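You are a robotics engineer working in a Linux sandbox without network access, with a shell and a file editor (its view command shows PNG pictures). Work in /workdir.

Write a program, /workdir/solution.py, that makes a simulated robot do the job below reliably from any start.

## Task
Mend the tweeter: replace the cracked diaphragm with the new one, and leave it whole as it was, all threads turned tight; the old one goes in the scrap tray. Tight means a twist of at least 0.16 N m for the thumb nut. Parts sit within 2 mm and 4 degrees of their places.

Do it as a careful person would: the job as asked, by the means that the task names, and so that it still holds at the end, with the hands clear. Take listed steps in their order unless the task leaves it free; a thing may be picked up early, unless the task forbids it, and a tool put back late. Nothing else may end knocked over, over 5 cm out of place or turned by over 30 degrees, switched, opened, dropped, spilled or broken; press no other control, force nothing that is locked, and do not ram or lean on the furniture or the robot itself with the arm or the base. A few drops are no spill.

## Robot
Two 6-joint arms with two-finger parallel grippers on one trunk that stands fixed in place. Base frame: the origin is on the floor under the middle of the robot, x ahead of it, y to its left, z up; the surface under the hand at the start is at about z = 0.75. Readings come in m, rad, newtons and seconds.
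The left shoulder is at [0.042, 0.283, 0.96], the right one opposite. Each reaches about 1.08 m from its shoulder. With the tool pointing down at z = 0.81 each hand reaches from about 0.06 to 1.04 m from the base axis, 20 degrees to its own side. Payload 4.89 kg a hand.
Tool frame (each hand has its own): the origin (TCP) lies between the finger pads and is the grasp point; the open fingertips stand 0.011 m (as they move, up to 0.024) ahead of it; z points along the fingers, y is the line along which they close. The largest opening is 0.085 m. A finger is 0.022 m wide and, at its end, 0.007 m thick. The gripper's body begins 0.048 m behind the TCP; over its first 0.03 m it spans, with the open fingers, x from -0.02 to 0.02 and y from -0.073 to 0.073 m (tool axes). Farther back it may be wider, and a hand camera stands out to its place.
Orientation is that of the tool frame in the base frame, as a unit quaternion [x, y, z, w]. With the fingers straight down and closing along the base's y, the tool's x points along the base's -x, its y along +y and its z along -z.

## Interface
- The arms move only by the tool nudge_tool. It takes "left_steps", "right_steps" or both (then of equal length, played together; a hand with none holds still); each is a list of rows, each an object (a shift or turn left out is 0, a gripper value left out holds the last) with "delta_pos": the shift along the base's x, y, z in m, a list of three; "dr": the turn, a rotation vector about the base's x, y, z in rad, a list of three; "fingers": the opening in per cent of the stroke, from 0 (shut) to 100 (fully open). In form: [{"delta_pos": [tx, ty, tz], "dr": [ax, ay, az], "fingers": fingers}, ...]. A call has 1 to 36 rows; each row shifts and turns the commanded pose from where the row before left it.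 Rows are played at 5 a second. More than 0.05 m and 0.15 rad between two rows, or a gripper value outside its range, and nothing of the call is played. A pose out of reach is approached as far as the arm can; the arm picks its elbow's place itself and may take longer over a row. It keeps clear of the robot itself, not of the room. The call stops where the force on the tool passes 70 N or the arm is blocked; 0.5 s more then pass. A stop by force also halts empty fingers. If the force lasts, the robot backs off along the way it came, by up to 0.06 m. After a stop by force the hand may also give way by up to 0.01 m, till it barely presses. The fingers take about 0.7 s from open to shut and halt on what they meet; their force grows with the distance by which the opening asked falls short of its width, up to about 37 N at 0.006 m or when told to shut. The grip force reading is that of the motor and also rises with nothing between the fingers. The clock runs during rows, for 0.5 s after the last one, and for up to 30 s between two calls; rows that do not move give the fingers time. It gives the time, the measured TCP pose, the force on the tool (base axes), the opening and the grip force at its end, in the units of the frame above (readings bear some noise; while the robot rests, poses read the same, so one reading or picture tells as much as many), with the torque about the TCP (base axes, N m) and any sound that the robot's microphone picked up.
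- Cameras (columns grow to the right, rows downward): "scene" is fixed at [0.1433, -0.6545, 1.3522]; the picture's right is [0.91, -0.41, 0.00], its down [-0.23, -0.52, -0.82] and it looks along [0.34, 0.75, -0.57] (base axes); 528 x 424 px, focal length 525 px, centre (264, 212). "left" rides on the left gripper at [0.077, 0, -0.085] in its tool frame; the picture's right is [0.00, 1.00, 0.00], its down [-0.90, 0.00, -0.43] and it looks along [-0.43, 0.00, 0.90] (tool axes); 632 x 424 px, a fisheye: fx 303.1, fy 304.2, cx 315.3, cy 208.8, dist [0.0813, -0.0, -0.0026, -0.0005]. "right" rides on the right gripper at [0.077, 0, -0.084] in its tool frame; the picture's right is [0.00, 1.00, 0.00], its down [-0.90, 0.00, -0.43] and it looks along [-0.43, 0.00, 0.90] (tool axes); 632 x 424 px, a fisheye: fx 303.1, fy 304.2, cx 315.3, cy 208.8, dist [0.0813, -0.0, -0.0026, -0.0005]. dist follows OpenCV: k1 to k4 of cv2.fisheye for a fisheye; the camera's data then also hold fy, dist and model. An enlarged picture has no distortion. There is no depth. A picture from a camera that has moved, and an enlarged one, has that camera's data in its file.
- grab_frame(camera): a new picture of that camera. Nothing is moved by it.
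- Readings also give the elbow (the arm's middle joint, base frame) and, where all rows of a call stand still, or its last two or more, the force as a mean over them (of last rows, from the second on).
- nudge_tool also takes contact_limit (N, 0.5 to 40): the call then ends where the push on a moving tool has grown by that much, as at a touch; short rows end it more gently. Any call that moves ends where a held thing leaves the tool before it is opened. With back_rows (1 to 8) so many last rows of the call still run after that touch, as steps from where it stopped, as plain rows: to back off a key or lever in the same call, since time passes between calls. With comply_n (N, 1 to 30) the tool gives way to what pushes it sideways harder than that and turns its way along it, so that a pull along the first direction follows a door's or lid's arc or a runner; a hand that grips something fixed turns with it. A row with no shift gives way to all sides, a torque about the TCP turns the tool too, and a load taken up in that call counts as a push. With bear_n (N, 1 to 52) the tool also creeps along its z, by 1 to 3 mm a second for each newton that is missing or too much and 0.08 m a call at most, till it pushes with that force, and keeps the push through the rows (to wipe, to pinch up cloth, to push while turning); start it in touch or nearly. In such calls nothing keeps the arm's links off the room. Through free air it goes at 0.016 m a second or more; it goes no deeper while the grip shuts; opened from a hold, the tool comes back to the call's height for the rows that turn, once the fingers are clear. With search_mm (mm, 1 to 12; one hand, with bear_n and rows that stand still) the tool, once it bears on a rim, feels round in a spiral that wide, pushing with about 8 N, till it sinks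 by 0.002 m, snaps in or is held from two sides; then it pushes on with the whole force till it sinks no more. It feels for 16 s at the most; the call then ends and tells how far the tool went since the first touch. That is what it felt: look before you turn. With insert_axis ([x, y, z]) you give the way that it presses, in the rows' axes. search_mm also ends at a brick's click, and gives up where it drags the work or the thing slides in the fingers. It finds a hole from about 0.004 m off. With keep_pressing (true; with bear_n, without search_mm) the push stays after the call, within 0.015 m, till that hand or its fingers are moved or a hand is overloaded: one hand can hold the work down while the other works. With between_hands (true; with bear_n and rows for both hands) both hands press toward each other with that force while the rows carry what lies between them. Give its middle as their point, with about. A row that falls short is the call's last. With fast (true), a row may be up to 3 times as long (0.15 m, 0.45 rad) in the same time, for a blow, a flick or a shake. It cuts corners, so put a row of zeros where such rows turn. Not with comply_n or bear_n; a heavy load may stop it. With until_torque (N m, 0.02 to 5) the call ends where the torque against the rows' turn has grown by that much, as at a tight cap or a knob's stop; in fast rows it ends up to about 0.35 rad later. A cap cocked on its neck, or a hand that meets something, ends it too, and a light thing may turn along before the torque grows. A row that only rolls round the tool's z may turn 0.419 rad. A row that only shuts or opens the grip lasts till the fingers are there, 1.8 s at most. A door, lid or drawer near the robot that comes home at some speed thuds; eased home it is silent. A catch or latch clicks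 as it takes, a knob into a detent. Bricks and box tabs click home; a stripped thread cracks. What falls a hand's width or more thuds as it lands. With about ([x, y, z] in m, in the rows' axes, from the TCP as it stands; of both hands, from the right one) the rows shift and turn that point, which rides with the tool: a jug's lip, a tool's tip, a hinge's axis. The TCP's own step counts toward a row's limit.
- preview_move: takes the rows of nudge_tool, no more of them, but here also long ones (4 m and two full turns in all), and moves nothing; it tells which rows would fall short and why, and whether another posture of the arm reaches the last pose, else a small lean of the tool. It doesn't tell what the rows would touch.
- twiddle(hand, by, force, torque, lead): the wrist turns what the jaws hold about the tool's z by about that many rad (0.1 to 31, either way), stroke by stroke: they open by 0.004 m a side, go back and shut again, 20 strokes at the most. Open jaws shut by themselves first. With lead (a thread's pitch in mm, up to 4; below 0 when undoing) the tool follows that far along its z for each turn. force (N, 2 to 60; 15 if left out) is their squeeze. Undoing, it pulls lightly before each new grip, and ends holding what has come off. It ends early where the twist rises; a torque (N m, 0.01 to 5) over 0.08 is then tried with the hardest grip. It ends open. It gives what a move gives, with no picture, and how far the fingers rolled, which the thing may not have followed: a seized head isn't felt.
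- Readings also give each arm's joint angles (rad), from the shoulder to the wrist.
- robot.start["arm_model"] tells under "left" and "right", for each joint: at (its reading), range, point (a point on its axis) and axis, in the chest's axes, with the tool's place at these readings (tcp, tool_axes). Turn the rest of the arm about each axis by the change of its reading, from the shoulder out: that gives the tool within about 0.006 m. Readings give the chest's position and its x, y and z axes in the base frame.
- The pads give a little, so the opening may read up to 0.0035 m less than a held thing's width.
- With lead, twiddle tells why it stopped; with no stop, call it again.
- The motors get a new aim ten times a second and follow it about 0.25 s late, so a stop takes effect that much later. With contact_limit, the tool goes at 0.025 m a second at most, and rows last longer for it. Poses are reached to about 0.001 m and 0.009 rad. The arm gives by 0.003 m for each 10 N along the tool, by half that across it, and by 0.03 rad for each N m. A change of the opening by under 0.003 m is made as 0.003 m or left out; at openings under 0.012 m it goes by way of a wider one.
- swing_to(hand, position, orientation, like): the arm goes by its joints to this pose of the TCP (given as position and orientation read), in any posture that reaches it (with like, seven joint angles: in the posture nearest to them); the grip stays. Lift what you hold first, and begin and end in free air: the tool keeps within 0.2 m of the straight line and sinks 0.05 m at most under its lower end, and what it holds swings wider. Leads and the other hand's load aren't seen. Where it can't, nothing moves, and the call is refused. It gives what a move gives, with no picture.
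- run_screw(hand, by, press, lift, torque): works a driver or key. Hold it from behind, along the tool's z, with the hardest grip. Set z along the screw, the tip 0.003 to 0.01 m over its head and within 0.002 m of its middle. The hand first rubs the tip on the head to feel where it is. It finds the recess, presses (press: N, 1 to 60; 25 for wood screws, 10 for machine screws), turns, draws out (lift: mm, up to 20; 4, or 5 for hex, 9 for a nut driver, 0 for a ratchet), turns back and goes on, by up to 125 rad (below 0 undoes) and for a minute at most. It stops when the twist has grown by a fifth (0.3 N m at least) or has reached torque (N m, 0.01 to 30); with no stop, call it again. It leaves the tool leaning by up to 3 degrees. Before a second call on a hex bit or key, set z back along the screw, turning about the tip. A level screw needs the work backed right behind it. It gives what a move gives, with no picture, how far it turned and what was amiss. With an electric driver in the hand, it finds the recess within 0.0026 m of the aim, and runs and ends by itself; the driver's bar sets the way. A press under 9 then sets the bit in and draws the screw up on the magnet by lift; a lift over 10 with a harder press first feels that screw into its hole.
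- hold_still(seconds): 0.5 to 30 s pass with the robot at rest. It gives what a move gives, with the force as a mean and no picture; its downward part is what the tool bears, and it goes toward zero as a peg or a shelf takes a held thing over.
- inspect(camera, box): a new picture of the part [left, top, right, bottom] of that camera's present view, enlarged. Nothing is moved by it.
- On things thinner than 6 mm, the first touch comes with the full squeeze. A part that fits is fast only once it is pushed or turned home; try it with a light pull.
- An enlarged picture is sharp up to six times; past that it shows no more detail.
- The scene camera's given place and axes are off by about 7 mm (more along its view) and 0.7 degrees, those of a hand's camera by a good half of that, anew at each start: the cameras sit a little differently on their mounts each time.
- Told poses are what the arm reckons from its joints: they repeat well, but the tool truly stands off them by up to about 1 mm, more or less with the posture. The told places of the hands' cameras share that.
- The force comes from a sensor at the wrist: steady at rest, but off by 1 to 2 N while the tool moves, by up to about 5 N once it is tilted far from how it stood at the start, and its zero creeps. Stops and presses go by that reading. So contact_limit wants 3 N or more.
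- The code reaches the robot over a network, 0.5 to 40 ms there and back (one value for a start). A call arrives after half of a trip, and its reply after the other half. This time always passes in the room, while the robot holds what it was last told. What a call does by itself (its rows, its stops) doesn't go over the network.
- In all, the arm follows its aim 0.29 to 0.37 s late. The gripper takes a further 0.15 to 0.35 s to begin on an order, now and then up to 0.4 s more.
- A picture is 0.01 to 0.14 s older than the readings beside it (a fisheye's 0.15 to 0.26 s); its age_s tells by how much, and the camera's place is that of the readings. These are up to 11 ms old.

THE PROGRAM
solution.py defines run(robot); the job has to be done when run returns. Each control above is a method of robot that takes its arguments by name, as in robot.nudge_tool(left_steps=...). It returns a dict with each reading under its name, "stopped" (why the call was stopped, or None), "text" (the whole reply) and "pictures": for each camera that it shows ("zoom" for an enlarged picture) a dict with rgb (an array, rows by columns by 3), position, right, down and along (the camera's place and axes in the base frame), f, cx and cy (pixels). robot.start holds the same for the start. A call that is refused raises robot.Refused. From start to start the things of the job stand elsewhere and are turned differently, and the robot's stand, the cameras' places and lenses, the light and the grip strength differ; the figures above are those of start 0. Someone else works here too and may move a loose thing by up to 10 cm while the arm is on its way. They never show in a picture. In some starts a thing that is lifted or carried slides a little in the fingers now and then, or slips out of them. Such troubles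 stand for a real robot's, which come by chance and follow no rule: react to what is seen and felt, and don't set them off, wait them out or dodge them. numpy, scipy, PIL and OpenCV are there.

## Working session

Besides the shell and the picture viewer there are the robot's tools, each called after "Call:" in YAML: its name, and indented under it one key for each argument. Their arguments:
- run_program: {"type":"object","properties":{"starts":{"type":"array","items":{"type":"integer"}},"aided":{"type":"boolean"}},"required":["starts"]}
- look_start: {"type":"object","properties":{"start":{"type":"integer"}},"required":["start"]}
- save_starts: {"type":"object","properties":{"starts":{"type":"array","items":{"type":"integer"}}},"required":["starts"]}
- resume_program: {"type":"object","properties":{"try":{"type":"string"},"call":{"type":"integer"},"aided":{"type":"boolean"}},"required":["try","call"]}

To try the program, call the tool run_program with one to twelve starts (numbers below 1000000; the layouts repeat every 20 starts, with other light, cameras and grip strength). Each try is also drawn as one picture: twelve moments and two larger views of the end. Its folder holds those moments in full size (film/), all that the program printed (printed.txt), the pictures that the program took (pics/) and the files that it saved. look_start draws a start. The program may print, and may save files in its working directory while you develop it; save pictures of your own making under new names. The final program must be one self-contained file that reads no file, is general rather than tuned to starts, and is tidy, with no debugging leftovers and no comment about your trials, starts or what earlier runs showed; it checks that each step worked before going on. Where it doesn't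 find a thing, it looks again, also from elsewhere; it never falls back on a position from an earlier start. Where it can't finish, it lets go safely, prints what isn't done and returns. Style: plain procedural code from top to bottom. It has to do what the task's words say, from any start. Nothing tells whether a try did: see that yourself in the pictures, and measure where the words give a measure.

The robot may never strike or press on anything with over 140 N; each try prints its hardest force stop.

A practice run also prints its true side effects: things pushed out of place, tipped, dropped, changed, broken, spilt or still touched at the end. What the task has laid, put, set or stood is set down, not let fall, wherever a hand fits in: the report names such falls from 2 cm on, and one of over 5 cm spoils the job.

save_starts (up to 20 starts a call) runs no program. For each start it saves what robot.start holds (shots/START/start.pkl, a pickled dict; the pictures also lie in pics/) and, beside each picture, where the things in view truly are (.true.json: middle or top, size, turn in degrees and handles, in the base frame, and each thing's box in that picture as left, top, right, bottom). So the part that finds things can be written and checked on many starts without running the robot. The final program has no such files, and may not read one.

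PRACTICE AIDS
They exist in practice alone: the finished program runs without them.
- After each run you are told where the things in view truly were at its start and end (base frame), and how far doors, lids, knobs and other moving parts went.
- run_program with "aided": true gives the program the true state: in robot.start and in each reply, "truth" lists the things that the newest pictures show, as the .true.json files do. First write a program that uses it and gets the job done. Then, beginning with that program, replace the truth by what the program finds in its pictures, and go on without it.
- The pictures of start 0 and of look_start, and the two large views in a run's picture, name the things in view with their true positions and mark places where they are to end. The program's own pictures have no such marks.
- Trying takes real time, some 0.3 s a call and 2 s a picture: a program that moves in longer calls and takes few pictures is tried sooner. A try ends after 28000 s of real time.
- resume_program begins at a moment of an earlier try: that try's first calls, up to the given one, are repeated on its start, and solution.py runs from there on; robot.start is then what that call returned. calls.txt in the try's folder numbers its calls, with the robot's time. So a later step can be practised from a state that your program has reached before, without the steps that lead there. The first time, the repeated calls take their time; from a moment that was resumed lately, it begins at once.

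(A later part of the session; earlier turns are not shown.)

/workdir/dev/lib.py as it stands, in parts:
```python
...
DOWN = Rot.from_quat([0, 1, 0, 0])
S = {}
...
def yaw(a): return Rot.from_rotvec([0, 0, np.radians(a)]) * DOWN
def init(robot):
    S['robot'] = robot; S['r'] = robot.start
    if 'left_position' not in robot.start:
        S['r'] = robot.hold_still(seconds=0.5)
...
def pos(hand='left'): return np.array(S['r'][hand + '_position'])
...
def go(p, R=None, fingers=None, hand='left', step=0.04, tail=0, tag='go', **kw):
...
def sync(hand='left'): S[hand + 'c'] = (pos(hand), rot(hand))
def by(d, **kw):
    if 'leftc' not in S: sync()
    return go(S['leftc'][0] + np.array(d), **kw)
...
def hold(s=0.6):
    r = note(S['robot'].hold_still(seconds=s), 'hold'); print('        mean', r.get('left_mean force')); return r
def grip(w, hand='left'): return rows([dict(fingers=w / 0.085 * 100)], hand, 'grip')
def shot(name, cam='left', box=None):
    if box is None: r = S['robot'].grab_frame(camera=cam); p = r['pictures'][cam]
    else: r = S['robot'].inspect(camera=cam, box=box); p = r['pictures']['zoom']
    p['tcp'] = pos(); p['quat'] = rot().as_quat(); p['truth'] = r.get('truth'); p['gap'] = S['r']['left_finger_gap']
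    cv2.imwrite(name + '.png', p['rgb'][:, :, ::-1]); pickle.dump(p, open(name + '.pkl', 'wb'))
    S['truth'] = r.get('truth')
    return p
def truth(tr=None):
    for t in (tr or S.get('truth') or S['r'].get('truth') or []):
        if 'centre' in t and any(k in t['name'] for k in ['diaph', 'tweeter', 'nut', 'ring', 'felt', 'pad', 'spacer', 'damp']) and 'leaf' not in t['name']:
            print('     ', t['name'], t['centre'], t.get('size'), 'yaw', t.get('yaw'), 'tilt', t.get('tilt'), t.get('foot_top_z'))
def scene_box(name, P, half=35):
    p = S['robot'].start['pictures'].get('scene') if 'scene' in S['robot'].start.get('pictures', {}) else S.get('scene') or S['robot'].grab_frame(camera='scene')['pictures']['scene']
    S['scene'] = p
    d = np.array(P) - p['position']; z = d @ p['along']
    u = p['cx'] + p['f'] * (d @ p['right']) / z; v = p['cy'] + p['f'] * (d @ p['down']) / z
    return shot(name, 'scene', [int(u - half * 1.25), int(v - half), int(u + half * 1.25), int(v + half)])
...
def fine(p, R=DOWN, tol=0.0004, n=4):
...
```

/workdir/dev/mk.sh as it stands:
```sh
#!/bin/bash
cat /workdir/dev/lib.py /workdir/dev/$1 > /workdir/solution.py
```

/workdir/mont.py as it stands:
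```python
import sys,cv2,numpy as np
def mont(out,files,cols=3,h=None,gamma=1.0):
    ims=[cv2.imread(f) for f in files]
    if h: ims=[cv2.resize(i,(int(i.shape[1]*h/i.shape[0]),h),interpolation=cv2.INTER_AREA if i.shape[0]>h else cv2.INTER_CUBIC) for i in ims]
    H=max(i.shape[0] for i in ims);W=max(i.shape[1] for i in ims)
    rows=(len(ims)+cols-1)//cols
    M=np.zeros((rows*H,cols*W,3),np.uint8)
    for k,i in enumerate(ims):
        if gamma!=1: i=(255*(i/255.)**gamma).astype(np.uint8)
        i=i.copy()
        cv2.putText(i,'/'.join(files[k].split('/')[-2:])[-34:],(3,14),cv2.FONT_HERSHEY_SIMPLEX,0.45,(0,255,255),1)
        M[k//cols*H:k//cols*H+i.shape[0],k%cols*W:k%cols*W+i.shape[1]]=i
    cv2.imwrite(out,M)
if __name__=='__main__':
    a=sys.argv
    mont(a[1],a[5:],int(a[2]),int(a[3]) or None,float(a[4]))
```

```bash
cd /workdir/runs/007_start5; grep -v -e "^      new dia" -e "tweeter magnet" -e "tweeter cover .0.392, 0.13, 0.822" -e "nut .0.429, 0.13, 0.846" -e "nut .0.374, 0.098, 0.846" printed.txt | cut -c1-190 | awk 'NR<38 || NR>82'; cat calls.txt | tail -3;  python3 ../../mont.py ../../pics/m.png 4 420 0.7 cover?.png s1.png s2.png s3.png in0.png
```

```text
go         t=2.2 p=[ 0.3995 -0.3991  1.1197] rv=[ 0.34 -0.23 -0.11] F=[0.4, 0.4, -0.2] T=[-0.05, 0.07, -0.02] gap=0.0852 g=0.1 stop=None 
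go         t=4.3 p=[0.3912 0.3002 1.0502] rv=[-0.11  0.    0.  ] F=[-0.7, -0.5, 0.1] T=[0.08, -0.09, -0.01] gap=0.034 g=0.1 stop=None 
go         t=5.9 p=[0.3731 0.1622 0.9201] rv=[0.11 0.23 0.  ] F=[-0.2, -0.7, 0.5] T=[0.11, -0.02, -0.01] gap=0.034 g=0.0 stop=None 
go         t=6.9 p=[0.3731 0.1622 0.8709] rv=[-0.11  0.23  0.  ] F=[0.2, -0.8, -0.4] T=[0.13, 0.04, -0.01] gap=0.034 g=0.0 stop=None 
roll       t=9.1 p=[0.3733 0.162  0.8708] rv=[ -0.    -0.   176.45] F=[-0.1, -1.1, 0.2] T=[0.17, -0.02, 0.0] gap=0.034 g=0.2 stop=None 
roll       t=13.3 p=[0.3734 0.1624 0.872 ] rv=[ -0.    -0.15 143.53] F=[-0.9, -1.0, 2.9] T=[0.18, 0.0, -0.03] gap=0.0228 g=21.5 stop=None 
      thumb nut [0.374, 0.162, 0.847] [0.023, 0.023, 0.021] yaw -123.0 tilt 0 [0.837, 0.858]
roll       t=17.7 p=[0.3732 0.1621 0.8719] rv=[ -0.    -0.35 176.91] F=[0.2, -0.7, -0.6] T=[0.1, 0.05, -0.01] gap=0.032 g=0.0 stop=None 
roll       t=21.9 p=[0.3737 0.1622 0.8726] rv=[ -0.15   0.15 143.38] F=[0.1, 0.1, 2.6] T=[-0.01, 0.03, -0.04] gap=0.0216 g=17.4 stop=None 
      thumb nut [0.373, 0.162, 0.848] [0.023, 0.023, 0.021] yaw -151.0 tilt 0 [0.838, 0.859]
roll       t=26.1 p=[0.3733 0.162  0.8727] rv=[ -0.35   0.35 176.79] F=[0.0, -1.0, -0.2] T=[0.15, 0.0, -0.02] gap=0.0316 g=0.1 stop=None 
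roll       t=30.1 p=[0.3739 0.1621 0.8736] rv=[  0.15  -0.   143.38] F=[-0.3, -0.5, 2.7] T=[0.09, -0.03, -0.03] gap=0.0212 g=17.7 stop=None 
      thumb nut [0.373, 0.162, 0.849] [0.023, 0.023, 0.021] yaw 166.0 tilt 0 [0.839, 0.86]
      thumb nut [0.373, 0.098, 0.846] [0.023, 0.023, 0.021] yaw -90.0 tilt 0 [0.836, 0.857]
roll       t=34.3 p=[0.3736 0.1619 0.8735] rv=[ -0.18  -0.35 176.91] F=[-0.8, -1.3, 0.1] T=[0.19, -0.12, -0.01] gap=0.0316 g=0.1 stop=None 
roll       t=38.3 p=[0.3741 0.162  0.8746] rv=[ -0.45  -0.   143.53] F=[1.7, -2.9, 1.4] T=[0.09, -0.1, -0.03] gap=0.0212 g=16.9 stop=None 
      thumb nut [0.373, 0.162, 0.85] [0.023, 0.023, 0.021] yaw 121.0 tilt 0 [0.839, 0.861]
      thumb nut [0.373, 0.098, 0.846] [0.023, 0.023, 0.021] yaw -90.0 tilt 0 [0.836, 0.857]
roll       t=42.5 p=[0.3733 0.1623 0.8746] rv=[ -0.18  -0.18 176.45] F=[0.2, -0.6, -0.2] T=[0.1, 0.03, 0.0] gap=0.0316 g=0.0 stop=None 
roll       t=46.5 p=[0.3735 0.1625 0.8755] rv=[ -0.15  -0.   143.53] F=[-0.7, -1.0, 2.7] T=[0.13, -0.04, -0.04] gap=0.0224 g=19.9 stop=None 
      thumb nut [0.373, 0.162, 0.851] [0.023, 0.023, 0.021] yaw 86.0 tilt 0 [0.84, 0.861]
      thumb nut [0.373, 0.098, 0.846] [0.023, 0.023, 0.021] yaw -90.0 tilt 0 [0.836, 0.857]
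roll       t=51.1 p=[0.3731 0.1622 0.8756] rv=[ -0.18  -0.18 176.68] F=[-0.6, -0.7, -0.3] T=[0.11, -0.07, 0.01] gap=0.0316 g=0.1 stop=None 
roll       t=55.3 p=[0.3733 0.1625 0.8766] rv=[  0.15  -0.15 143.53] F=[-0.5, -1.3, 3.0] T=[0.23, 0.01, -0.02] gap=0.0228 g=21.0 stop=None 
      thumb nut [0.373, 0.162, 0.852] [0.023, 0.023, 0.021] yaw 53.0 tilt 0 [0.841, 0.862]
      thumb nut [0.373, 0.098, 0.846] [0.023, 0.023, 0.021] yaw -90.0 tilt 0 [0.836, 0.857]
roll       t=59.4 p=[0.3731 0.1622 0.8766] rv=[ -0.    -0.35 176.56] F=[-0.5, -1.1, -0.2] T=[0.16, -0.07, -0.01] gap=0.032 g=0.0 stop=None 
roll       t=63.3 p=[0.3734 0.1623 0.8773] rv=[ -0.15  -0.15 143.64] F=[-0.3, -1.5, 2.1] T=[0.25, -0.06, -0.01] gap=0.0224 g=17.3 stop=None 
      thumb nut [0.374, 0.162, 0.852] [0.023, 0.023, 0.021] yaw 20.0 tilt 0 [0.842, 0.863]
      thumb nut [0.373, 0.098, 0.846] [0.023, 0.023, 0.021] yaw -90.0 tilt 0 [0.836, 0.857]
go         t=65.4 p=[0.3732 0.1624 0.8888] rv=[ -0.15  -0.15 143.38] F=[0.5, -1.1, -0.6] T=[0.19, 0.07, -0.01] gap=0.0224 g=17.6 stop=None 
go         t=66.1 p=[0.373  0.1622 0.9084] rv=[ -0.15  -0.15 143.38] F=[-0.1, -0.8, -1.2] T=[0.12, 0.0, -0.02] gap=0.0224 g=17.4 stop=None 
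roll       t=68.0 p=[0.3726 0.1622 0.9088] rv=[-0.11  0.11  2.75] F=[0.0, -1.3, -1.1] T=[0.2, 0.0, -0.02] gap=0.0224 g=17.3 stop=None 
go         t=69.2 p=[0.452  0.2309 0.9204] rv=[0.11 0.   0.11] F=[0.1, -1.9, -0.5] T=[0.28, 0.03, -0.02] gap=0.0224 g=17.2 stop=None 
go         t=70.6 p=[0.4515 0.2306 0.7988] rv=[0.11 0.   0.11] F=[-0.5, -1.8, 0.0] T=[0.27, -0.05, 0.0] gap=0.0224 g=17.1 stop=None 
go         t=72.5 p=[0.4517 0.2304 0.7952] rv=[0.11 0.   0.11] F=[-0.5, -1.5, 0.2] T=[0.21, -0.11, 0.0] gap=0.0224 g=17.8 stop=stopped in row 7 (left hand): the force on the tool changed by 
grip       t=73.7 p=[0.4517 0.2304 0.7952] rv=[0.11 0.   0.11] F=[-1.0, -1.4, -0.2] T=[0.21, -0.14, 0.0] gap=0.0336 g=0.0 stop=None 
go         t=211.1 p=[0.3313 0.2305 0.799 ] rv=[0.11 0.11 0.11] F=[-0.3, -0.7, -1.0] T=[0.11, -0.03, 0.01] gap=0.0224 g=17.4 stop=None 
go         t=213.1 p=[0.3316 0.2304 0.7951] rv=[0.11 0.   0.11] F=[-0.4, -0.5, -0.6] T=[0.08, -0.05, 0.01] gap=0.022 g=17.2 stop=stopped in row 7 (left hand): the force on the tool changed b
grip       t=214.2 p=[0.3317 0.2304 0.7951] rv=[0.11 0.   0.11] F=[-0.4, -0.4, -0.7] T=[0.07, -0.07, 0.0] gap=0.0344 g=0.0 stop=None 
go         t=215.6 p=[0.3312 0.2308 0.9201] rv=[ 0.   -0.11  0.11] F=[-0.2, 0.0, -0.6] T=[0.0, -0.02, -0.01] gap=0.0344 g=0.0 stop=None 
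go         t=216.8 p=[0.3917 0.1306 0.92  ] rv=[0.34 0.11 0.11] F=[-0.3, 0.1, -0.9] T=[0.0, -0.04, 0.01] gap=0.0404 g=0.0 stop=None 
      thumb nut [0.391, 0.23, 0.77] [0.023, 0.023, 0.021] yaw -111.0 tilt 0 [0.76, 0.781]
      thumb nut [0.451, 0.23, 0.77] [0.023, 0.023, 0.021] yaw -123.0 tilt 0 [0.76, 0.781]
      thumb nut [0.331, 0.23, 0.77] [0.023, 0.023, 0.021] yaw -105.0 tilt 0 [0.76, 0.781]
go         t=218.2 p=[0.3918 0.1308 0.8602] rv=[ 0.12  0.23 29.91] F=[0.0, -0.3, -0.4] T=[0.06, 0.01, 0.01] gap=0.0404 g=0.1 stop=None 
grip       t=219.7 p=[0.3919 0.1307 0.8602] rv=[ 0.23  0.12 29.8 ] F=[0.0, -0.4, -0.3] T=[0.09, 0.03, 0.0] gap=0.0276 g=37.5 stop=None 
go         t=221.5 p=[0.3919 0.1309 0.8708] rv=[ 0.12  0.12 29.91] F=[-0.9, -0.8, -2.9] T=[0.12, -0.12, 0.0] gap=0.0276 g=37.9 stop=None 
hold       t=222.6 p=[0.3918 0.1309 0.8706] rv=[ 0.12  0.23 29.91] F=[-0.8, -1.1, -3.0] T=[0.16, -0.1, 0.0] gap=0.0276 g=37.9 stop=None 
        mean [-0.76, -0.87, -2.99]
go         t=225.4 p=[0.3916 0.1308 0.9201] rv=[ 0.12  0.23 29.91] F=[0.3, -0.7, -2.1] T=[0.1, 0.05, 0.0] gap=0.0276 g=37.5 stop=None 
hold       t=226.5 p=[0.3915 0.1308 0.9199] rv=[ 0.12  0.23 29.91] F=[0.4, -0.5, -2.0] T=[0.08, 0.07, -0.01] gap=0.0276 g=37.3 stop=None 
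        mean [0.28, -0.5, -2.13]
      spacer ring [0.392, 0.13, 0.815] [0.05, 0.05, 0.014] yaw -90.0 tilt 0 [0.808, 0.822]
      damping pad [0.392, 0.13, 0.824] [0.042, 0.042, 0.013] yaw -90.0 tilt 0 [0.818, 0.831]
      tweeter cover [0.391, 0.131, 0.882] [0.1, 0.1, 0.049] yaw -90.0 tilt 0 [0.858, 0.907]
      thumb nut [0.391, 0.23, 0.77] [0.023, 0.023, 0.021] yaw -111.0 tilt 0 [0.76, 0.781]
      thumb nut [0.451, 0.23, 0.77] [0.023, 0.023, 0.021] yaw -123.0 tilt 0 [0.76, 0.781]
      thumb nut [0.331, 0.23, 0.77] [0.023, 0.023, 0.021] yaw -105.0 tilt 0 [0.76, 0.781]
      cracked diaphragm [0.392, 0.13, 0.806] [0.05, 0.05, 0.017] yaw -90.0 tilt 0 [0.798, 0.815]
go         t=228.4 p=[0.3915 0.3307 0.9296] rv=[ 0.12  0.23 29.91] F=[-0.2, -0.4, -2.5] T=[0.07, -0.04, 0.0] gap=0.0276 g=37.9 stop=None 
go         t=229.6 p=[0.3913 0.33   0.8299] rv=[ 0.12  0.12 29.91] F=[-0.2, -0.7, -1.9] T=[0.12, -0.02, 0.01] gap=0.0276 g=38.2 stop=None 
go         t=232.2 p=[0.3921 0.3302 0.8224] rv=[ 0.12  0.12 29.91] F=[-0.5, -0.6, -1.2] T=[0.11, -0.06, 0.02] gap=0.0276 g=37.9 stop=stopped in row 11 (left hand): the force on the tool chan
      tweeter cover [0.392, 0.33, 0.784] [0.1, 0.1, 0.049] yaw -90.0 tilt 0 [0.76, 0.809]
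      thumb nut [0.391, 0.23, 0.77] [0.023, 0.023, 0.021] yaw -111.0 tilt 0 [0.76, 0.781]
      thumb nut [0.451, 0.23, 0.77] [0.023, 0.023, 0.021] yaw -123.0 tilt 0 [0.76, 0.781]
      thumb nut [0.331, 0.23, 0.77] [0.023, 0.023, 0.021] yaw -105.0 tilt 0 [0.76, 0.781]
grip       t=233.4 p=[0.392  0.3302 0.8224] rv=[ 0.12  0.12 29.91] F=[-0.4, -0.5, -0.8] T=[0.09, -0.05, 0.02] gap=0.0396 g=0.0 stop=None 
go         t=234.6 p=[0.3913 0.3299 0.9302] rv=[ 0.12  0.   29.91] F=[0.1, -0.7, -0.4] T=[0.11, 0.02, -0.01] gap=0.0396 g=0.0 stop=None 
go         t=236.4 p=[0.3911 0.1305 0.8994] rv=[ 0.46 -0.11  0.  ] F=[-0.3, -0.8, -0.9] T=[0.14, -0.03, -0.01] gap=0.0396 g=0.2 stop=None 
      spacer ring [0.392, 0.13, 0.815] [0.05, 0.05, 0.014] yaw -90.0 tilt 0 [0.808, 0.822]
      damping pad [0.392, 0.13, 0.824] [0.042, 0.042, 0.013] yaw -90.0 tilt 0 [0.818, 0.831]
      tweeter cover [0.392, 0.33, 0.784] [0.1, 0.1, 0.049] yaw -90.0 tilt 0 [0.76, 0.809]
      thumb nut [0.391, 0.23, 0.77] [0.023, 0.023, 0.021] yaw -111.0 tilt 0 [0.76, 0.781]
      thumb nut [0.451, 0.23, 0.77] [0.023, 0.023, 0.021] yaw -123.0 tilt 0 [0.76, 0.781]
      thumb nut [0.331, 0.23, 0.77] [0.023, 0.023, 0.021] yaw -105.0 tilt 0 [0.76, 0.781]
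      cracked diaphragm [0.392, 0.13, 0.806] [0.05, 0.05, 0.017] yaw -90.0 tilt 0 [0.798, 0.815]
      spacer ring [0.392, 0.13, 0.815] [0.05, 0.05, 0.014] yaw -90.0 tilt 0 [0.808, 0.822]
      damping pad [0.392, 0.13, 0.824] [0.042, 0.042, 0.013] yaw -90.0 tilt 0 [0.818, 0.831]
      tweeter cover [0.392, 0.33, 0.784] [0.1, 0.1, 0.049] yaw -90.0 tilt 0 [0.76, 0.809]
      thumb nut [0.391, 0.23, 0.77] [0.023, 0.023, 0.021] yaw -111.0 tilt 0 [0.76, 0.781]
      thumb nut [0.451, 0.23, 0.77] [0.023, 0.023, 0.021] yaw -123.0 tilt 0 [0.76, 0.781]
      thumb nut [0.331, 0.23, 0.77] [0.023, 0.023, 0.021] yaw -105.0 tilt 0 [0.76, 0.781]
      cracked diaphragm [0.392, 0.13, 0.806] [0.05, 0.05, 0.017] yaw -90.0 tilt 0 [0.798, 0.815]
104 236.4 s nudge_tool
105 236.4 s inspect
106 236.5 s inspect
```

View /workdir/pics/m.png

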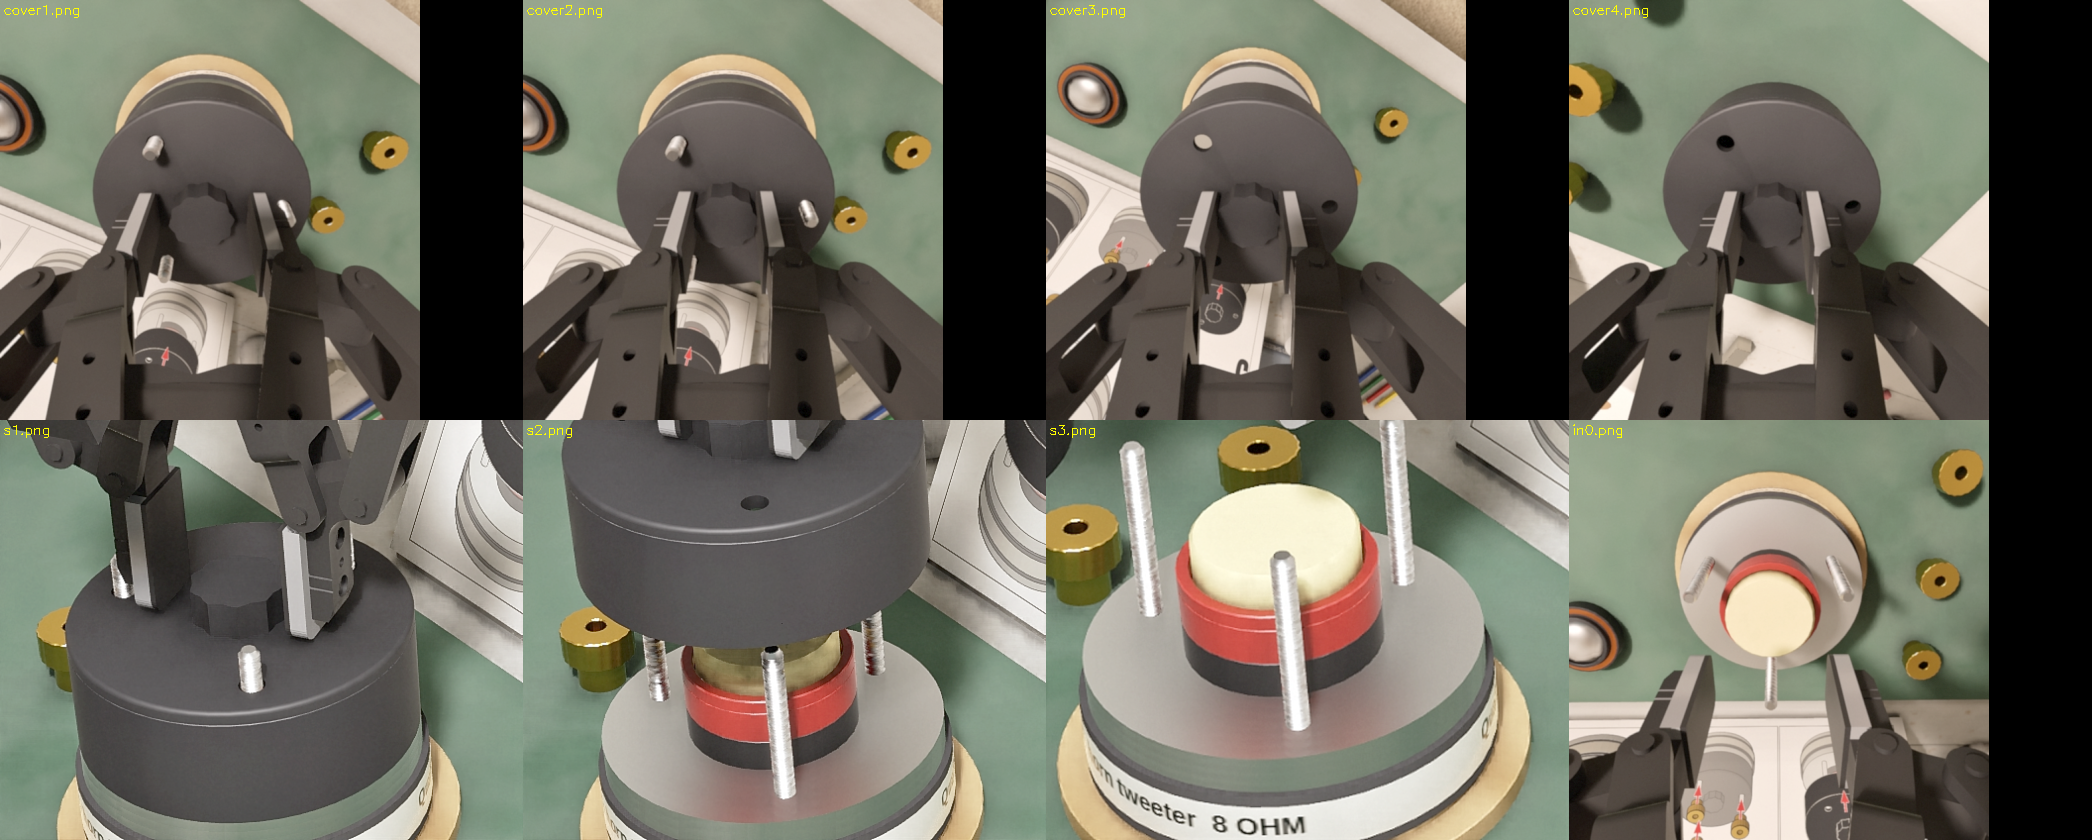

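```bash
cd /workdir/dev; python3 - <<'E'
s=open('lib.py').read()
s=s.replace("def truth(tr=None):","def truth(*keys, tr=None):").replace("any(k in t['name'] for k in ['diaph', 'tweeter', 'nut', 'ring', 'felt', 'pad', 'spacer', 'damp'])","any(k in t['name'] for k in keys or ['diaph', 'tweeter', 'nut', 'ring', 'felt', 'pad', 'spacer', 'damp'])")
s+='''
def reach(w): return float(np.interp(w, [0, 0.022, 0.03, 0.045, 0.06, 0.085], [0.0241, 0.0242, 0.0237, 0.0219, 0.0188, 0.011]))
def touch(z, lim=4, step=0.001): return go([*S['leftc'][0][:2], z], step=step, contact_limit=lim, tag='touch')
'''
open('lib.py','w').write(s)
E
cat > e5.py <<'E'
def run(robot):
    init(robot)
    B = [190, 150, 440, 400]; W = [165, 70, 465, 370]
    C = np.array([0.392, 0.13])
    sync(); go([*C, 0.90], DOWN, fingers=0.054)
    # pad
    fine([*C, 0.8235 + reach(0.042)])
    shot('pad0', box=B)
    grip(0.038); grip(0.035)
    by([0, 0, 0.04], step=0.01)
    shot('pad1', box=B); truth('pad', 'ring')
    P = C + [0.05, 0.29]
    go([*C, 0.92]); go([*P, 0.92]); go([*P, 0.795]); touch(0.775, 3)
    shot('pad2', box=B); truth('pad')
    grip(0.054); go([*P, 0.86]); shot('pad3', box=W); truth('pad')
    go([*P, 0.92]); go([*C, 0.92], fingers=0.060); go([*C, 0.89])
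    shot('ring0', box=W); scene_box('s0', [*C, 0.81], 30)
    go([*C, 0.87]); touch(0.811 + reach(0.05), 4, 0.002)
    shot('ring1', box=B); scene_box('s1', [*C, 0.83], 40)
    grip(0.046)
    by([0, 0, 0.04], step=0.005, contact_limit=8)
    shot('ring2', box=B); truth('ring', 'crack')
    P = C + [-0.05, 0.29]
    go([*C, 0.92]); go([*P, 0.92]); go([*P, 0.792]); touch(0.775, 3)
    shot('ring3', box=B); truth('ring')
    grip(0.06); go([*P, 0.86]); shot('ring4', box=W); truth('ring')
    go([*P, 0.92]); go([*C, 0.92], fingers=0.060); go([*C, 0.89])
    shot('old0', box=W); scene_box('s2', [*C, 0.81], 30)
    go([*C, 0.85]); touch(0.7995 + reach(0.05), 4, 0.001)
    shot('old1', box=B); scene_box('s3', [*C, 0.83], 40)
    grip(0.046); hold()
    by([0, 0, 0.02], step=0.002, contact_limit=15); hold()
    by([0, 0, 0.04])
    shot('old2', box=B); truth('crack')
    P = [0.377, -0.115]
    go([*C, 0.92]); go([*P, 0.92]); shot('tray', box=W); go([*P, 0.795]); touch(0.775, 3)
    grip(0.06); go([*P, 0.92]); shot('tray1', box=W); truth('crack')
    go([*C, 0.92]); go([*C, 0.89])
    shot('bare', box=W); scene_box('s4', [*C, 0.81], 30)
E
./mk.sh e5.py
```

```text
(no output)
```

Call:
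resume_program:
  try: "007_start5"
  call: 104
  aided: true

```text
start 5: the program ran to its end; ended at 310 s after 67 calls; force stops 0; side effects: none; picture: runs/008_start5/film.png
truly, at the start (base frame, m): new diaphragm middle [0.437, 0.002, 0.768], turned -90.0 degrees; tweeter cover middle [0.392, 0.13, 0.822], turned -90.0 degrees; thumb nut middle [0.429, 0.13, 0.846], turned -90.0 degrees; thumb nut middle [0.374, 0.162, 0.846], turned -90.0 degrees; thumb nut middle [0.374, 0.098, 0.846], turned -90.0 degrees; scrap tray top [0.377, -0.115, 0.764], turned -90.0 degrees; heavy stapler lever middle [0.837, 0.335, 0.954], turned to -0.0 degrees (shut 0.0, open 32.0); paper roll middle [0.575, 0.305, 0.778], turned 180.0 degrees; tweeter leaflet middle [0.596, 0.043, 0.881], turned -90.0 degrees; staple strip middle [0.58, 0.39, 0.755], turned -90.0 degrees; pencil middle [0.64, 0.475, 0.753], turned -90.0 degrees; adding machine total key middle [0.729, -0.129, 0.781], slid to -0.0 (shut 0.0, open 0.003); hole punch lever middle [0.879, 0.114, 0.929], turned to -0.0 degrees (shut 0.0, open 34.0); adding machine zero key middle [0.729, -0.101, 0.781], slid to -0.0 (shut 0.0, open 0.003); pencil middle [0.64, 0.499, 0.753], turned -90.0 degrees; scrap tray middle [0.377, -0.115, 0.772], turned -90.0 degrees
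truly, at the end (base frame, m): new diaphragm middle [0.437, 0.002, 0.768], turned -90.0 degrees; spacer ring middle [0.342, 0.419, 0.767], turned -90.0 degrees; damping pad middle [0.443, 0.419, 0.766], turned -90.0 degrees; tweeter cover middle [0.392, 0.33, 0.784], turned -90.0 degrees; thumb nut middle [0.391, 0.23, 0.77], turned -111.0 degrees; thumb nut middle [0.451, 0.23, 0.77], turned -123.0 degrees; thumb nut middle [0.331, 0.23, 0.77], turned -105.0 degrees; cracked diaphragm middle [0.376, -0.115, 0.772], turned -90.0 degrees; scrap tray top [0.377, -0.115, 0.764], turned -90.0 degrees; tweeter magnet middle [0.392, 0.13, 0.804], turned -90.0 degrees; repair work board middle [0.392, 0.13, 0.758], turned -90.0 degrees; tweeter leaflet middle [0.596, 0.043, 0.881], turned -90.0 degrees; scrap tray middle [0.377, -0.115, 0.772], turned -90.0 degrees; paper roll middle [0.575, 0.305, 0.778], turned 180.0 degrees; staple strip middle [0.58, 0.39, 0.755], turned -90.0 degrees; adding machine zero key middle [0.729, -0.101, 0.781], slid to -0.0 (shut 0.0, open 0.003)
truly, parts that move: heavy stapler lever turns from 0 (shut) to 32 (open) degrees: -0 at the start, -0 to -0 on the way, -0 at the end; adding machine total key slides from 0 (shut) to 3 (open) mm: -0 at the start, -0 to -0 on the way, -0 at the end; hole punch lever turns from 0 (shut) to 34 (open) degrees: -0 at the start, -0 to -0 on the way, -0 at the end; adding machine zero key slides from 0 (shut) to 3 (open) mm: -0 at the start, -0 to -0 on the way, -0 at the end; heavy stapler staple magazine slides from 0 (shut) to 85 (open) mm: 0 at the start, 0 to 0 on the way, 0 at the end; adding machine one key slides from 0 (shut) to 3 (open) mm: -0 at the start, -0 to -0 on the way, -0 at the end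; adding machine two key slides from 0 (shut) to 3 (open) mm: -0 at the start, -0 to -0 on the way, -0 at the end
.5, -0.4, -0.7] T=[0.08, -0.08, 0.01] gap=0.0604 g=0.1 stop=None 
go         t=283.0 p=[0.3925 0.1305 0.8499] rv=[-0.46  0.11  0.  ] F=[-0.8, -0.8, -0.5] T=[0.13, -0.1, 0.01] gap=0.0604 g=0.0 stop=None 
touch      t=289.6 p=[0.3932 0.1295 0.8205] rv=[-0.46  0.11  0.  ] F=[-0.9, -1.1, -1.0] T=[0.16, -0.11, 0.01] gap=0.0604 g=0.0 stop=None 
grip       t=291.1 p=[0.393  0.1297 0.8198] rv=[-0.46  0.11  0.  ] F=[-0.9, -1.4, -0.5] T=[0.2, -0.13, 0.01] gap=0.05 g=21.0 stop=None 
hold       t=292.2 p=[0.393  0.1297 0.8198] rv=[-0.46  0.11  0.  ] F=[-0.9, -1.5, -0.4] T=[0.22, -0.12, 0.0] gap=0.05 g=21.4 stop=None 
        mean [-1.01, -1.35, -0.47]
go         t=295.0 p=[0.3928 0.1299 0.84  ] rv=[-0.46  0.11  0.  ] F=[-1.5, -1.1, -1.1] T=[0.19, -0.22, -0.01] gap=0.05 g=21.2 stop=None 
hold       t=296.1 p=[0.3928 0.1299 0.84  ] rv=[-0.46  0.11  0.  ] F=[-1.4, -0.8, -1.4] T=[0.13, -0.21, 0.0] gap=0.05 g=21.3 stop=None 
        mean [-1.48, -0.85, -1.42]
go         t=297.1 p=[0.3927 0.1303 0.8801] rv=[-0.46  0.11  0.  ] F=[-0.3, -0.5, -1.4] T=[0.08, -0.05, 0.0] gap=0.05 g=21.5 stop=None 
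      cracked diaphragm [0.391, 0.13, 0.867] [0.05, 0.05, 0.017] yaw -90.0 tilt 0 [0.858, 0.875]
go         t=297.9 p=[0.3924 0.1304 0.9192] rv=[-0.46  0.23  0.  ] F=[-0.3, 0.0, -1.6] T=[0.01, -0.04, -0.02] gap=0.05 g=21.5 stop=None 
go         t=299.9 p=[ 0.3774 -0.1149  0.9199] rv=[-0.46  0.11  0.  ] F=[-0.3, -0.5, -0.9] T=[0.07, -0.03, -0.01] gap=0.05 g=21.1 stop=None 
go         t=301.3 p=[ 0.3777 -0.1149  0.7949] rv=[-0.57  0.11  0.  ] F=[-0.4, -0.5, -0.1] T=[0.1, -0.05, 0.0] gap=0.05 g=22.0 stop=None 
touch      t=304.0 p=[ 0.3775 -0.115   0.7857] rv=[-0.46  0.11  0.  ] F=[-0.3, -0.6, -0.7] T=[0.1, -0.03, 0.01] gap=0.05 g=21.5 stop=stopped in row 11 (left hand): the force on the tool changed by as much as was asked; the commanded pose now l []
grip       t=305.1 p=[ 0.3775 -0.115   0.7857] rv=[-0.46  0.11  0.  ] F=[-0.5, -0.7, -0.9] T=[0.13, -0.06, 0.01] gap=0.06 g=0.0 stop=None 
go         t=306.5 p=[ 0.3777 -0.1147  0.9202] rv=[-0.46  0.11  0.  ] F=[-0.2, -0.3, -1.8] T=[0.06, -0.02, -0.01] gap=0.06 g=0.0 stop=None 
      cracked diaphragm [0.376, -0.115, 0.772] [0.05, 0.05, 0.017] yaw -90.0 tilt 0 [0.764, 0.781]
go         t=308.7 p=[0.3928 0.1301 0.9201] rv=[-0.57  0.11  0.  ] F=[0.3, -1.1, -0.4] T=[0.16, 0.04, 0.0] gap=0.06 g=0.1 stop=None 
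go         t=309.5 p=[0.3925 0.1298 0.8902] rv=[-0.34  0.23  0.  ] F=[-0.5, -0.1, -1.0] T=[0.02, -0.06, 0.02] gap=0.06 g=0.1 stop=None
```

```bash
cd /workdir/runs/008_start5; grep -v "^go .*stop=None" printed.txt | cut -c1-190; cat calls.txt | tail -3;  python3 ../../mont.py ../../pics/m.png 5 380 0.8 pad?.png ring?.png old?.png tray*.png bare.png; python3 ../../mont.py ../../pics/m2.png 3 0 0.8 s?.png
```

```text
fine       t=239.5 p=[0.3926 0.1301 0.8458] rv=[-0.46  0.23  0.  ] F=[-0.5, -0.2, -0.4] T=[0.05, -0.06, 0.0] gap=0.0536 g=0.0 stop=None 
fine       t=240.3 p=[0.3921 0.1294 0.8456] rv=[-0.46  0.23  0.  ] F=[-0.3, 0.2, -0.2] T=[-0.01, -0.04, 0.0] gap=0.0536 g=0.2 stop=None 
fine       t=241.1 p=[0.392  0.1308 0.8456] rv=[-0.46  0.23  0.  ] F=[-0.3, -1.0, 0.2] T=[0.16, -0.05, 0.0] gap=0.0536 g=0.1 stop=None 
fine       t=241.9 p=[0.3919 0.1293 0.8459] rv=[-0.46  0.23  0.  ] F=[-0.5, -1.3, -0.3] T=[0.21, -0.07, -0.01] gap=0.0536 g=0.1 stop=None 
grip       t=243.3 p=[0.3919 0.1293 0.8458] rv=[-0.46  0.23  0.  ] F=[-0.8, -1.4, -0.4] T=[0.22, -0.12, 0.0] gap=0.042 g=19.9 stop=None 
grip       t=244.5 p=[0.3919 0.1293 0.8458] rv=[-0.46  0.23  0.  ] F=[-0.8, -1.1, -0.4] T=[0.18, -0.11, 0.0] gap=0.042 g=36.1 stop=None 
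      spacer ring [0.392, 0.13, 0.815] [0.05, 0.05, 0.014] yaw -90.0 tilt 0 [0.808, 0.822]
      damping pad [0.391, 0.129, 0.865] [0.042, 0.042, 0.013] yaw -90.0 tilt 1 [0.858, 0.872]
touch      t=253.1 p=[0.4425 0.4195 0.7879] rv=[-0.46  0.23  0.  ] F=[0.0, -1.3, -0.8] T=[0.21, -0.03, -0.01] gap=0.042 g=36.3 stop=stopped in row 11 (left hand): the force on the tool chang
      damping pad [0.443, 0.419, 0.767] [0.042, 0.042, 0.013] yaw -90.0 tilt 1 [0.76, 0.773]
grip       t=254.3 p=[0.4425 0.4195 0.7879] rv=[-0.46  0.23  0.  ] F=[0.0, -1.0, -1.1] T=[0.16, 0.0, -0.01] gap=0.0544 g=0.1 stop=None 
      damping pad [0.443, 0.419, 0.766] [0.042, 0.042, 0.013] yaw -90.0 tilt 0 [0.76, 0.773]
touch      t=264.8 p=[0.393  0.13   0.8319] rv=[-0.46  0.11  0.  ] F=[-0.3, -0.5, -0.9] T=[0.09, -0.04, 0.01] gap=0.0604 g=0.0 stop=None 
grip       t=266.0 p=[0.3931 0.1301 0.8318] rv=[-0.46  0.11  0.  ] F=[-0.2, -0.6, -0.8] T=[0.1, -0.02, 0.01] gap=0.05 g=21.3 stop=None 
      spacer ring [0.391, 0.13, 0.855] [0.05, 0.05, 0.014] yaw -90.0 tilt 0 [0.848, 0.862]
      cracked diaphragm [0.392, 0.13, 0.806] [0.05, 0.05, 0.017] yaw -90.0 tilt 0 [0.798, 0.815]
touch      t=275.8 p=[0.3429 0.4194 0.7837] rv=[-0.46  0.23  0.  ] F=[-0.5, -0.5, -0.4] T=[0.09, -0.07, 0.0] gap=0.05 g=22.1 stop=stopped in row 11 (left hand): the force on the tool changed
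      spacer ring [0.342, 0.419, 0.767] [0.05, 0.05, 0.014] yaw -90.0 tilt 0 [0.76, 0.774]
grip       t=277.0 p=[0.343  0.4194 0.7836] rv=[-0.46  0.23  0.  ] F=[-0.6, -0.1, -0.6] T=[0.02, -0.09, 0.01] gap=0.0604 g=0.1 stop=None 
      spacer ring [0.342, 0.419, 0.767] [0.05, 0.05, 0.014] yaw -90.0 tilt 0 [0.76, 0.774]
touch      t=289.6 p=[0.3932 0.1295 0.8205] rv=[-0.46  0.11  0.  ] F=[-0.9, -1.1, -1.0] T=[0.16, -0.11, 0.01] gap=0.0604 g=0.0 stop=None 
grip       t=291.1 p=[0.393  0.1297 0.8198] rv=[-0.46  0.11  0.  ] F=[-0.9, -1.4, -0.5] T=[0.2, -0.13, 0.01] gap=0.05 g=21.0 stop=None 
hold       t=292.2 p=[0.393  0.1297 0.8198] rv=[-0.46  0.11  0.  ] F=[-0.9, -1.5, -0.4] T=[0.22, -0.12, 0.0] gap=0.05 g=21.4 stop=None 
        mean [-1.01, -1.35, -0.47]
hold       t=296.1 p=[0.3928 0.1299 0.84  ] rv=[-0.46  0.11  0.  ] F=[-1.4, -0.8, -1.4] T=[0.13, -0.21, 0.0] gap=0.05 g=21.3 stop=None 
        mean [-1.48, -0.85, -1.42]
      cracked diaphragm [0.391, 0.13, 0.867] [0.05, 0.05, 0.017] yaw -90.0 tilt 0 [0.858, 0.875]
touch      t=304.0 p=[ 0.3775 -0.115   0.7857] rv=[-0.46  0.11  0.  ] F=[-0.3, -0.6, -0.7] T=[0.1, -0.03, 0.01] gap=0.05 g=21.5 stop=stopped in row 11 (left hand): the force on the tool chan
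grip       t=305.1 p=[ 0.3775 -0.115   0.7857] rv=[-0.46  0.11  0.  ] F=[-0.5, -0.7, -0.9] T=[0.13, -0.06, 0.01] gap=0.06 g=0.0 stop=None 
      cracked diaphragm [0.376, -0.115, 0.772] [0.05, 0.05, 0.017] yaw -90.0 tilt 0 [0.764, 0.781]
169 309.5 s nudge_tool
170 309.5 s inspect
171 309.5 s inspect
```

View /workdir/pics/m.png

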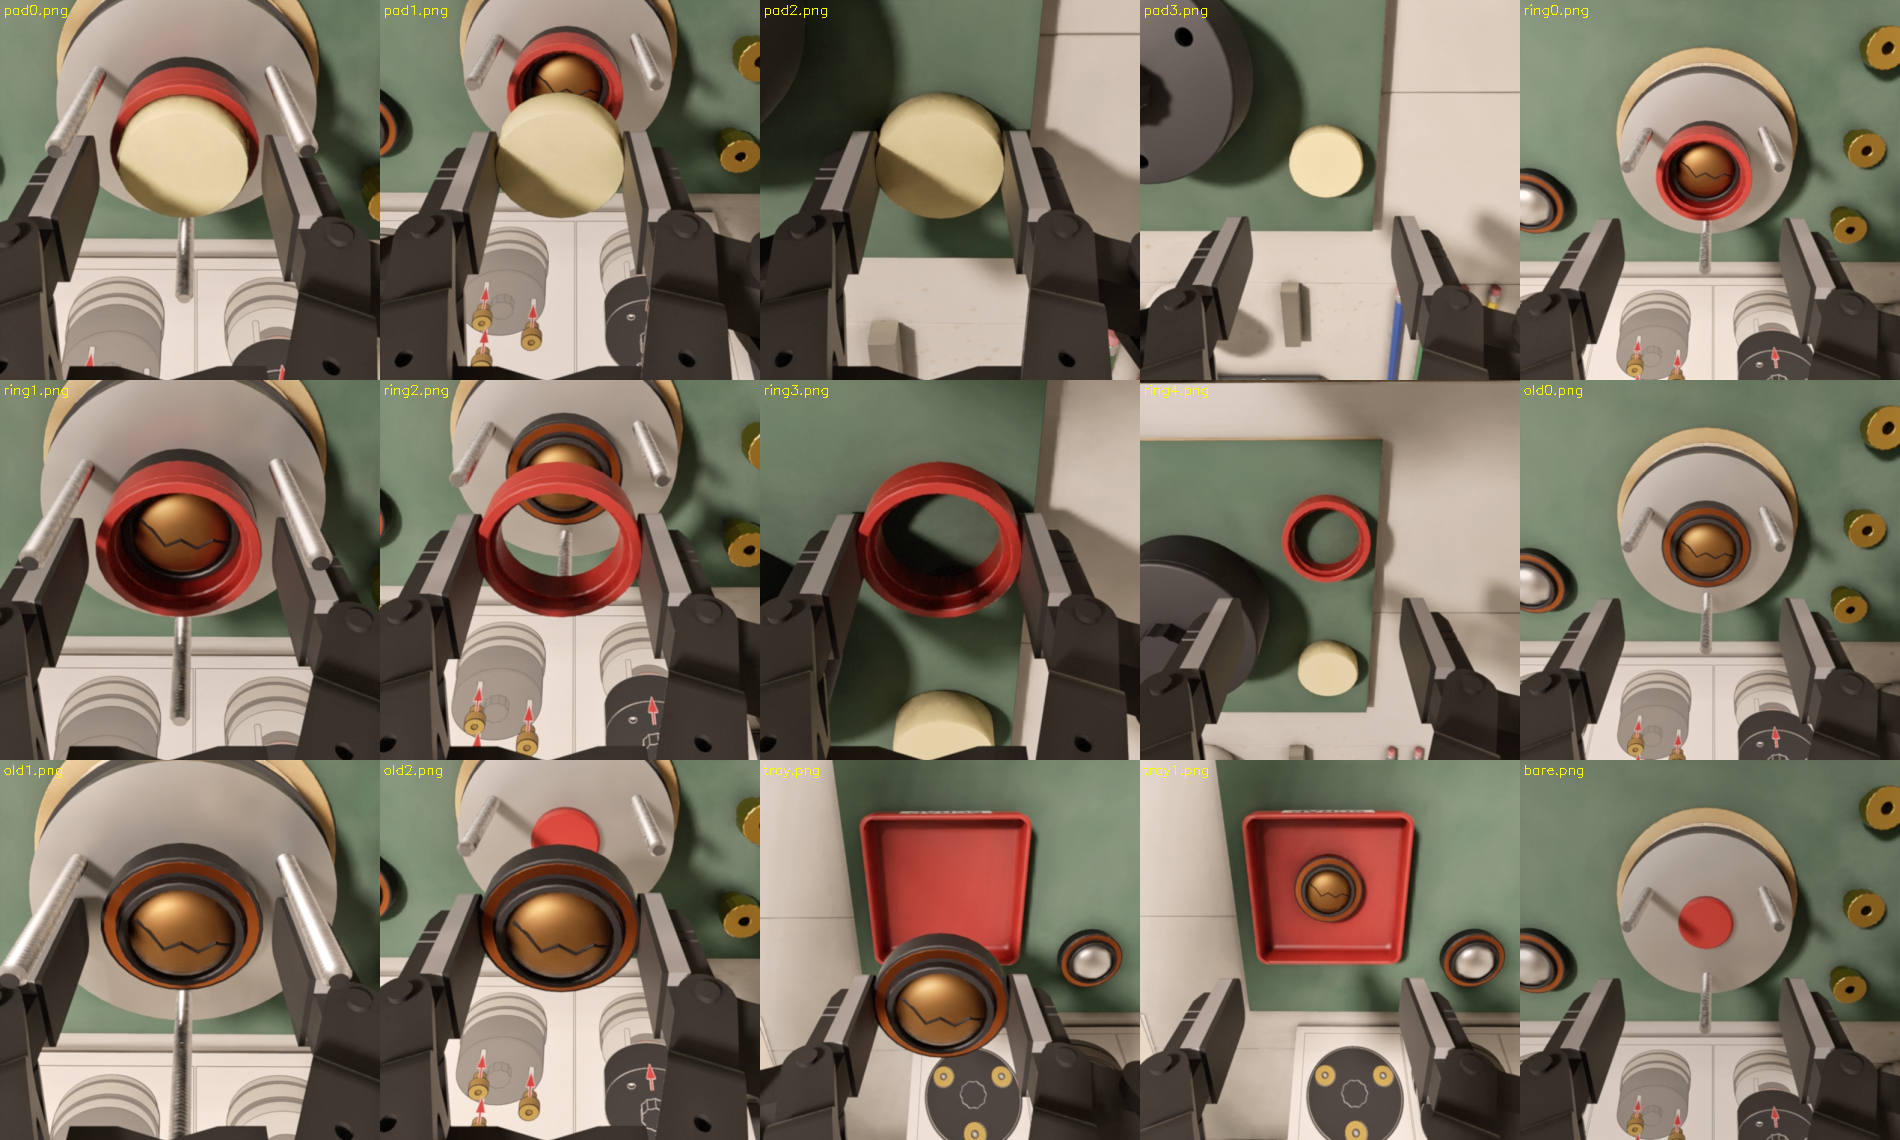

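View /workdir/pics/m2.png

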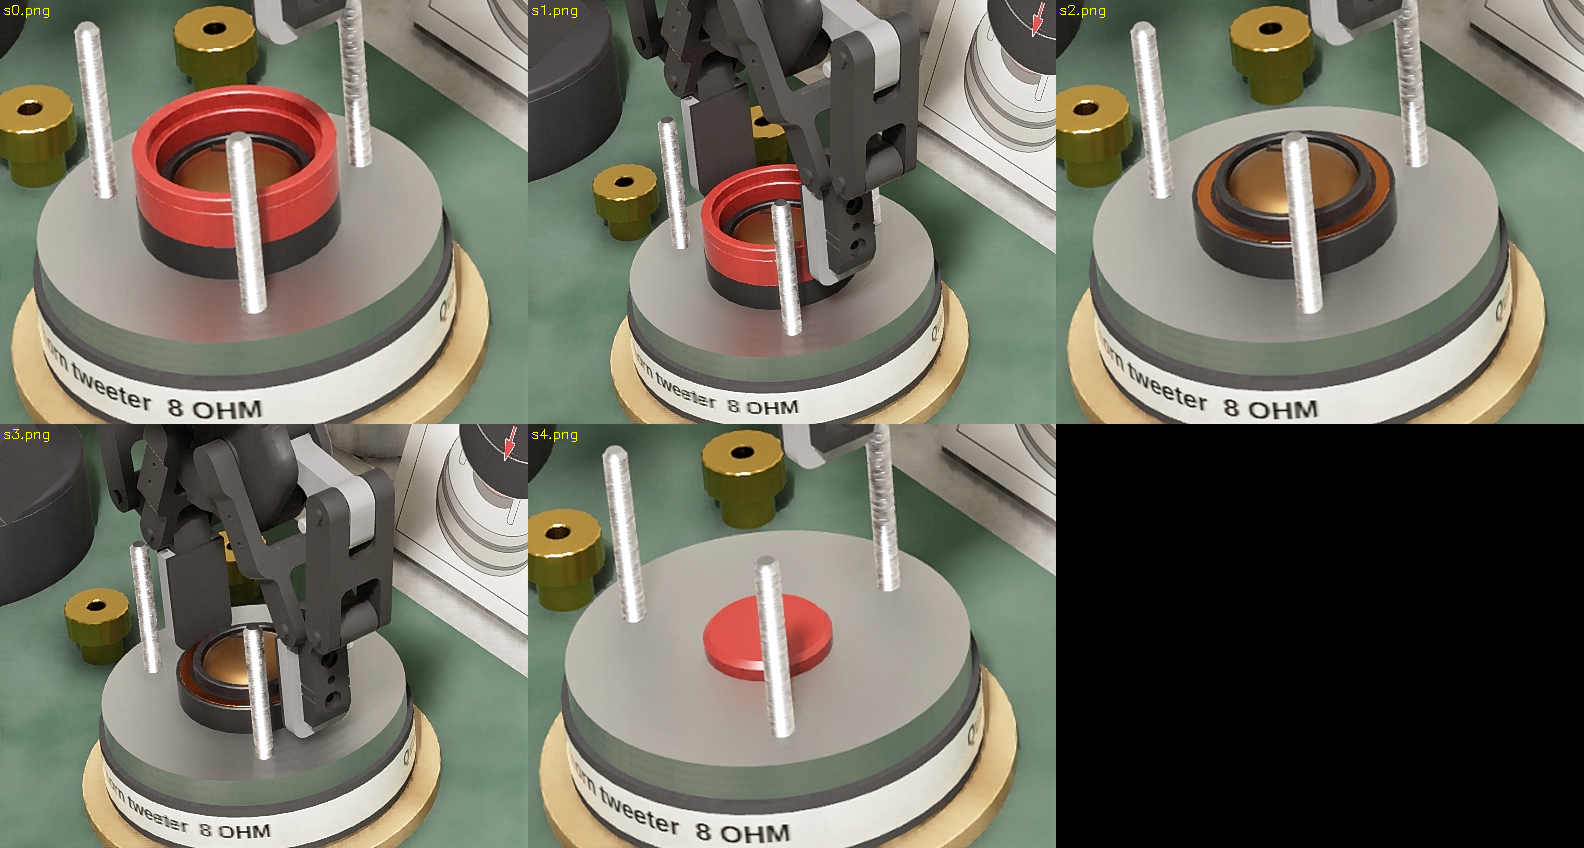

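```bash
cd /workdir/dev; cat > e6.py <<'E'
def run(robot):
    init(robot)
    B = [190, 150, 440, 400]; W = [165, 70, 465, 370]
    C = np.array([0.3925, 0.130])
    sync()
    def probe(name, c, z0, z1, offs, R=DOWN, lim=4):
        for o in offs:
            go([*(c + o), z0], R); r = touch(z1, lim)
            print('   PROBE', name, o, 'xy', (pos()[:2] - c) * 1000, 'z', pos()[2], r['left_contact_force'])
            if o is not offs[-1]: go([*(c + o), z0], R)
    OFF = [np.array(o) / 1000 for o in [(3, 0), (2, 0), (1, 0), (0, -2), (0, 0)]]
    go([*C, 0.92], DOWN); P = np.array([0.4375, 0.002])
    go([*P, 0.92]); shot('new0', box=W); go([*P, 0.7615 + reach(0.05)]); grip(0.044); go([*P, 0.90]); shot('new1', box=B); truth('new')
    go([*C, 0.90])
    probe('dia', C, 0.829, 0.815, OFF); shot('new2', box=B); truth('new'); grip(0.06); go([*C, 0.90]); shot('new3', box=W); truth('new')
    P = np.array([0.343, 0.4194])
    go([*C, 0.92]); go([*P, 0.92]); go([*P, 0.7837]); grip(0.044); go([*P, 0.92]); go([*C, 0.92])
    probe('ring', C, 0.842, 0.828, OFF); truth('ring'); grip(0.06); go([*C, 0.90]); shot('ring', box=W); truth('ring')
    P = np.array([0.4435, 0.4194])
    go([*C, 0.92], fingers=0.054); go([*P, 0.92]); go([*P, 0.7879]); grip(0.036); go([*P, 0.92]); go([*C, 0.92])
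    probe('pad', C, 0.854, 0.842, OFF); truth('pad'); grip(0.054); go([*C, 0.90]); shot('pad', box=W); truth('pad')
    P = np.array([0.3921, 0.3302]); R = yaw(30)
    go([*C, 0.92], fingers=0.04); go([*P, 0.92], R); go([*P, 0.8226]); grip(0.0); go([*P, 0.93]); go([*C, 0.93])
    shot('cov0', box=[140, 70, 490, 420])
    probe('cover', C, 0.916, 0.895, OFF, R)
    touch(0.855, 6, 0.002)
    truth('cover'); grip(0.04); go([*C, 0.92]); go([*C, 0.92], DOWN, fingers=0.034); shot('cov1', box=W); truth('cover')
    P = np.array([0.4517, 0.2304]); T = np.array([0.3735, 0.162])
    go([*P, 0.92]); go([*P, 0.7952]); grip(0.016); go([*P, 0.92]); go([*T, 0.92]); go([*T, 0.895]); shot('nut0', box=B)
    probe('nut', T, 0.887, 0.872, OFF); truth('nut'); shot('nut1', box=B)
E
./mk.sh e6.py
```

```text
(no output)
```

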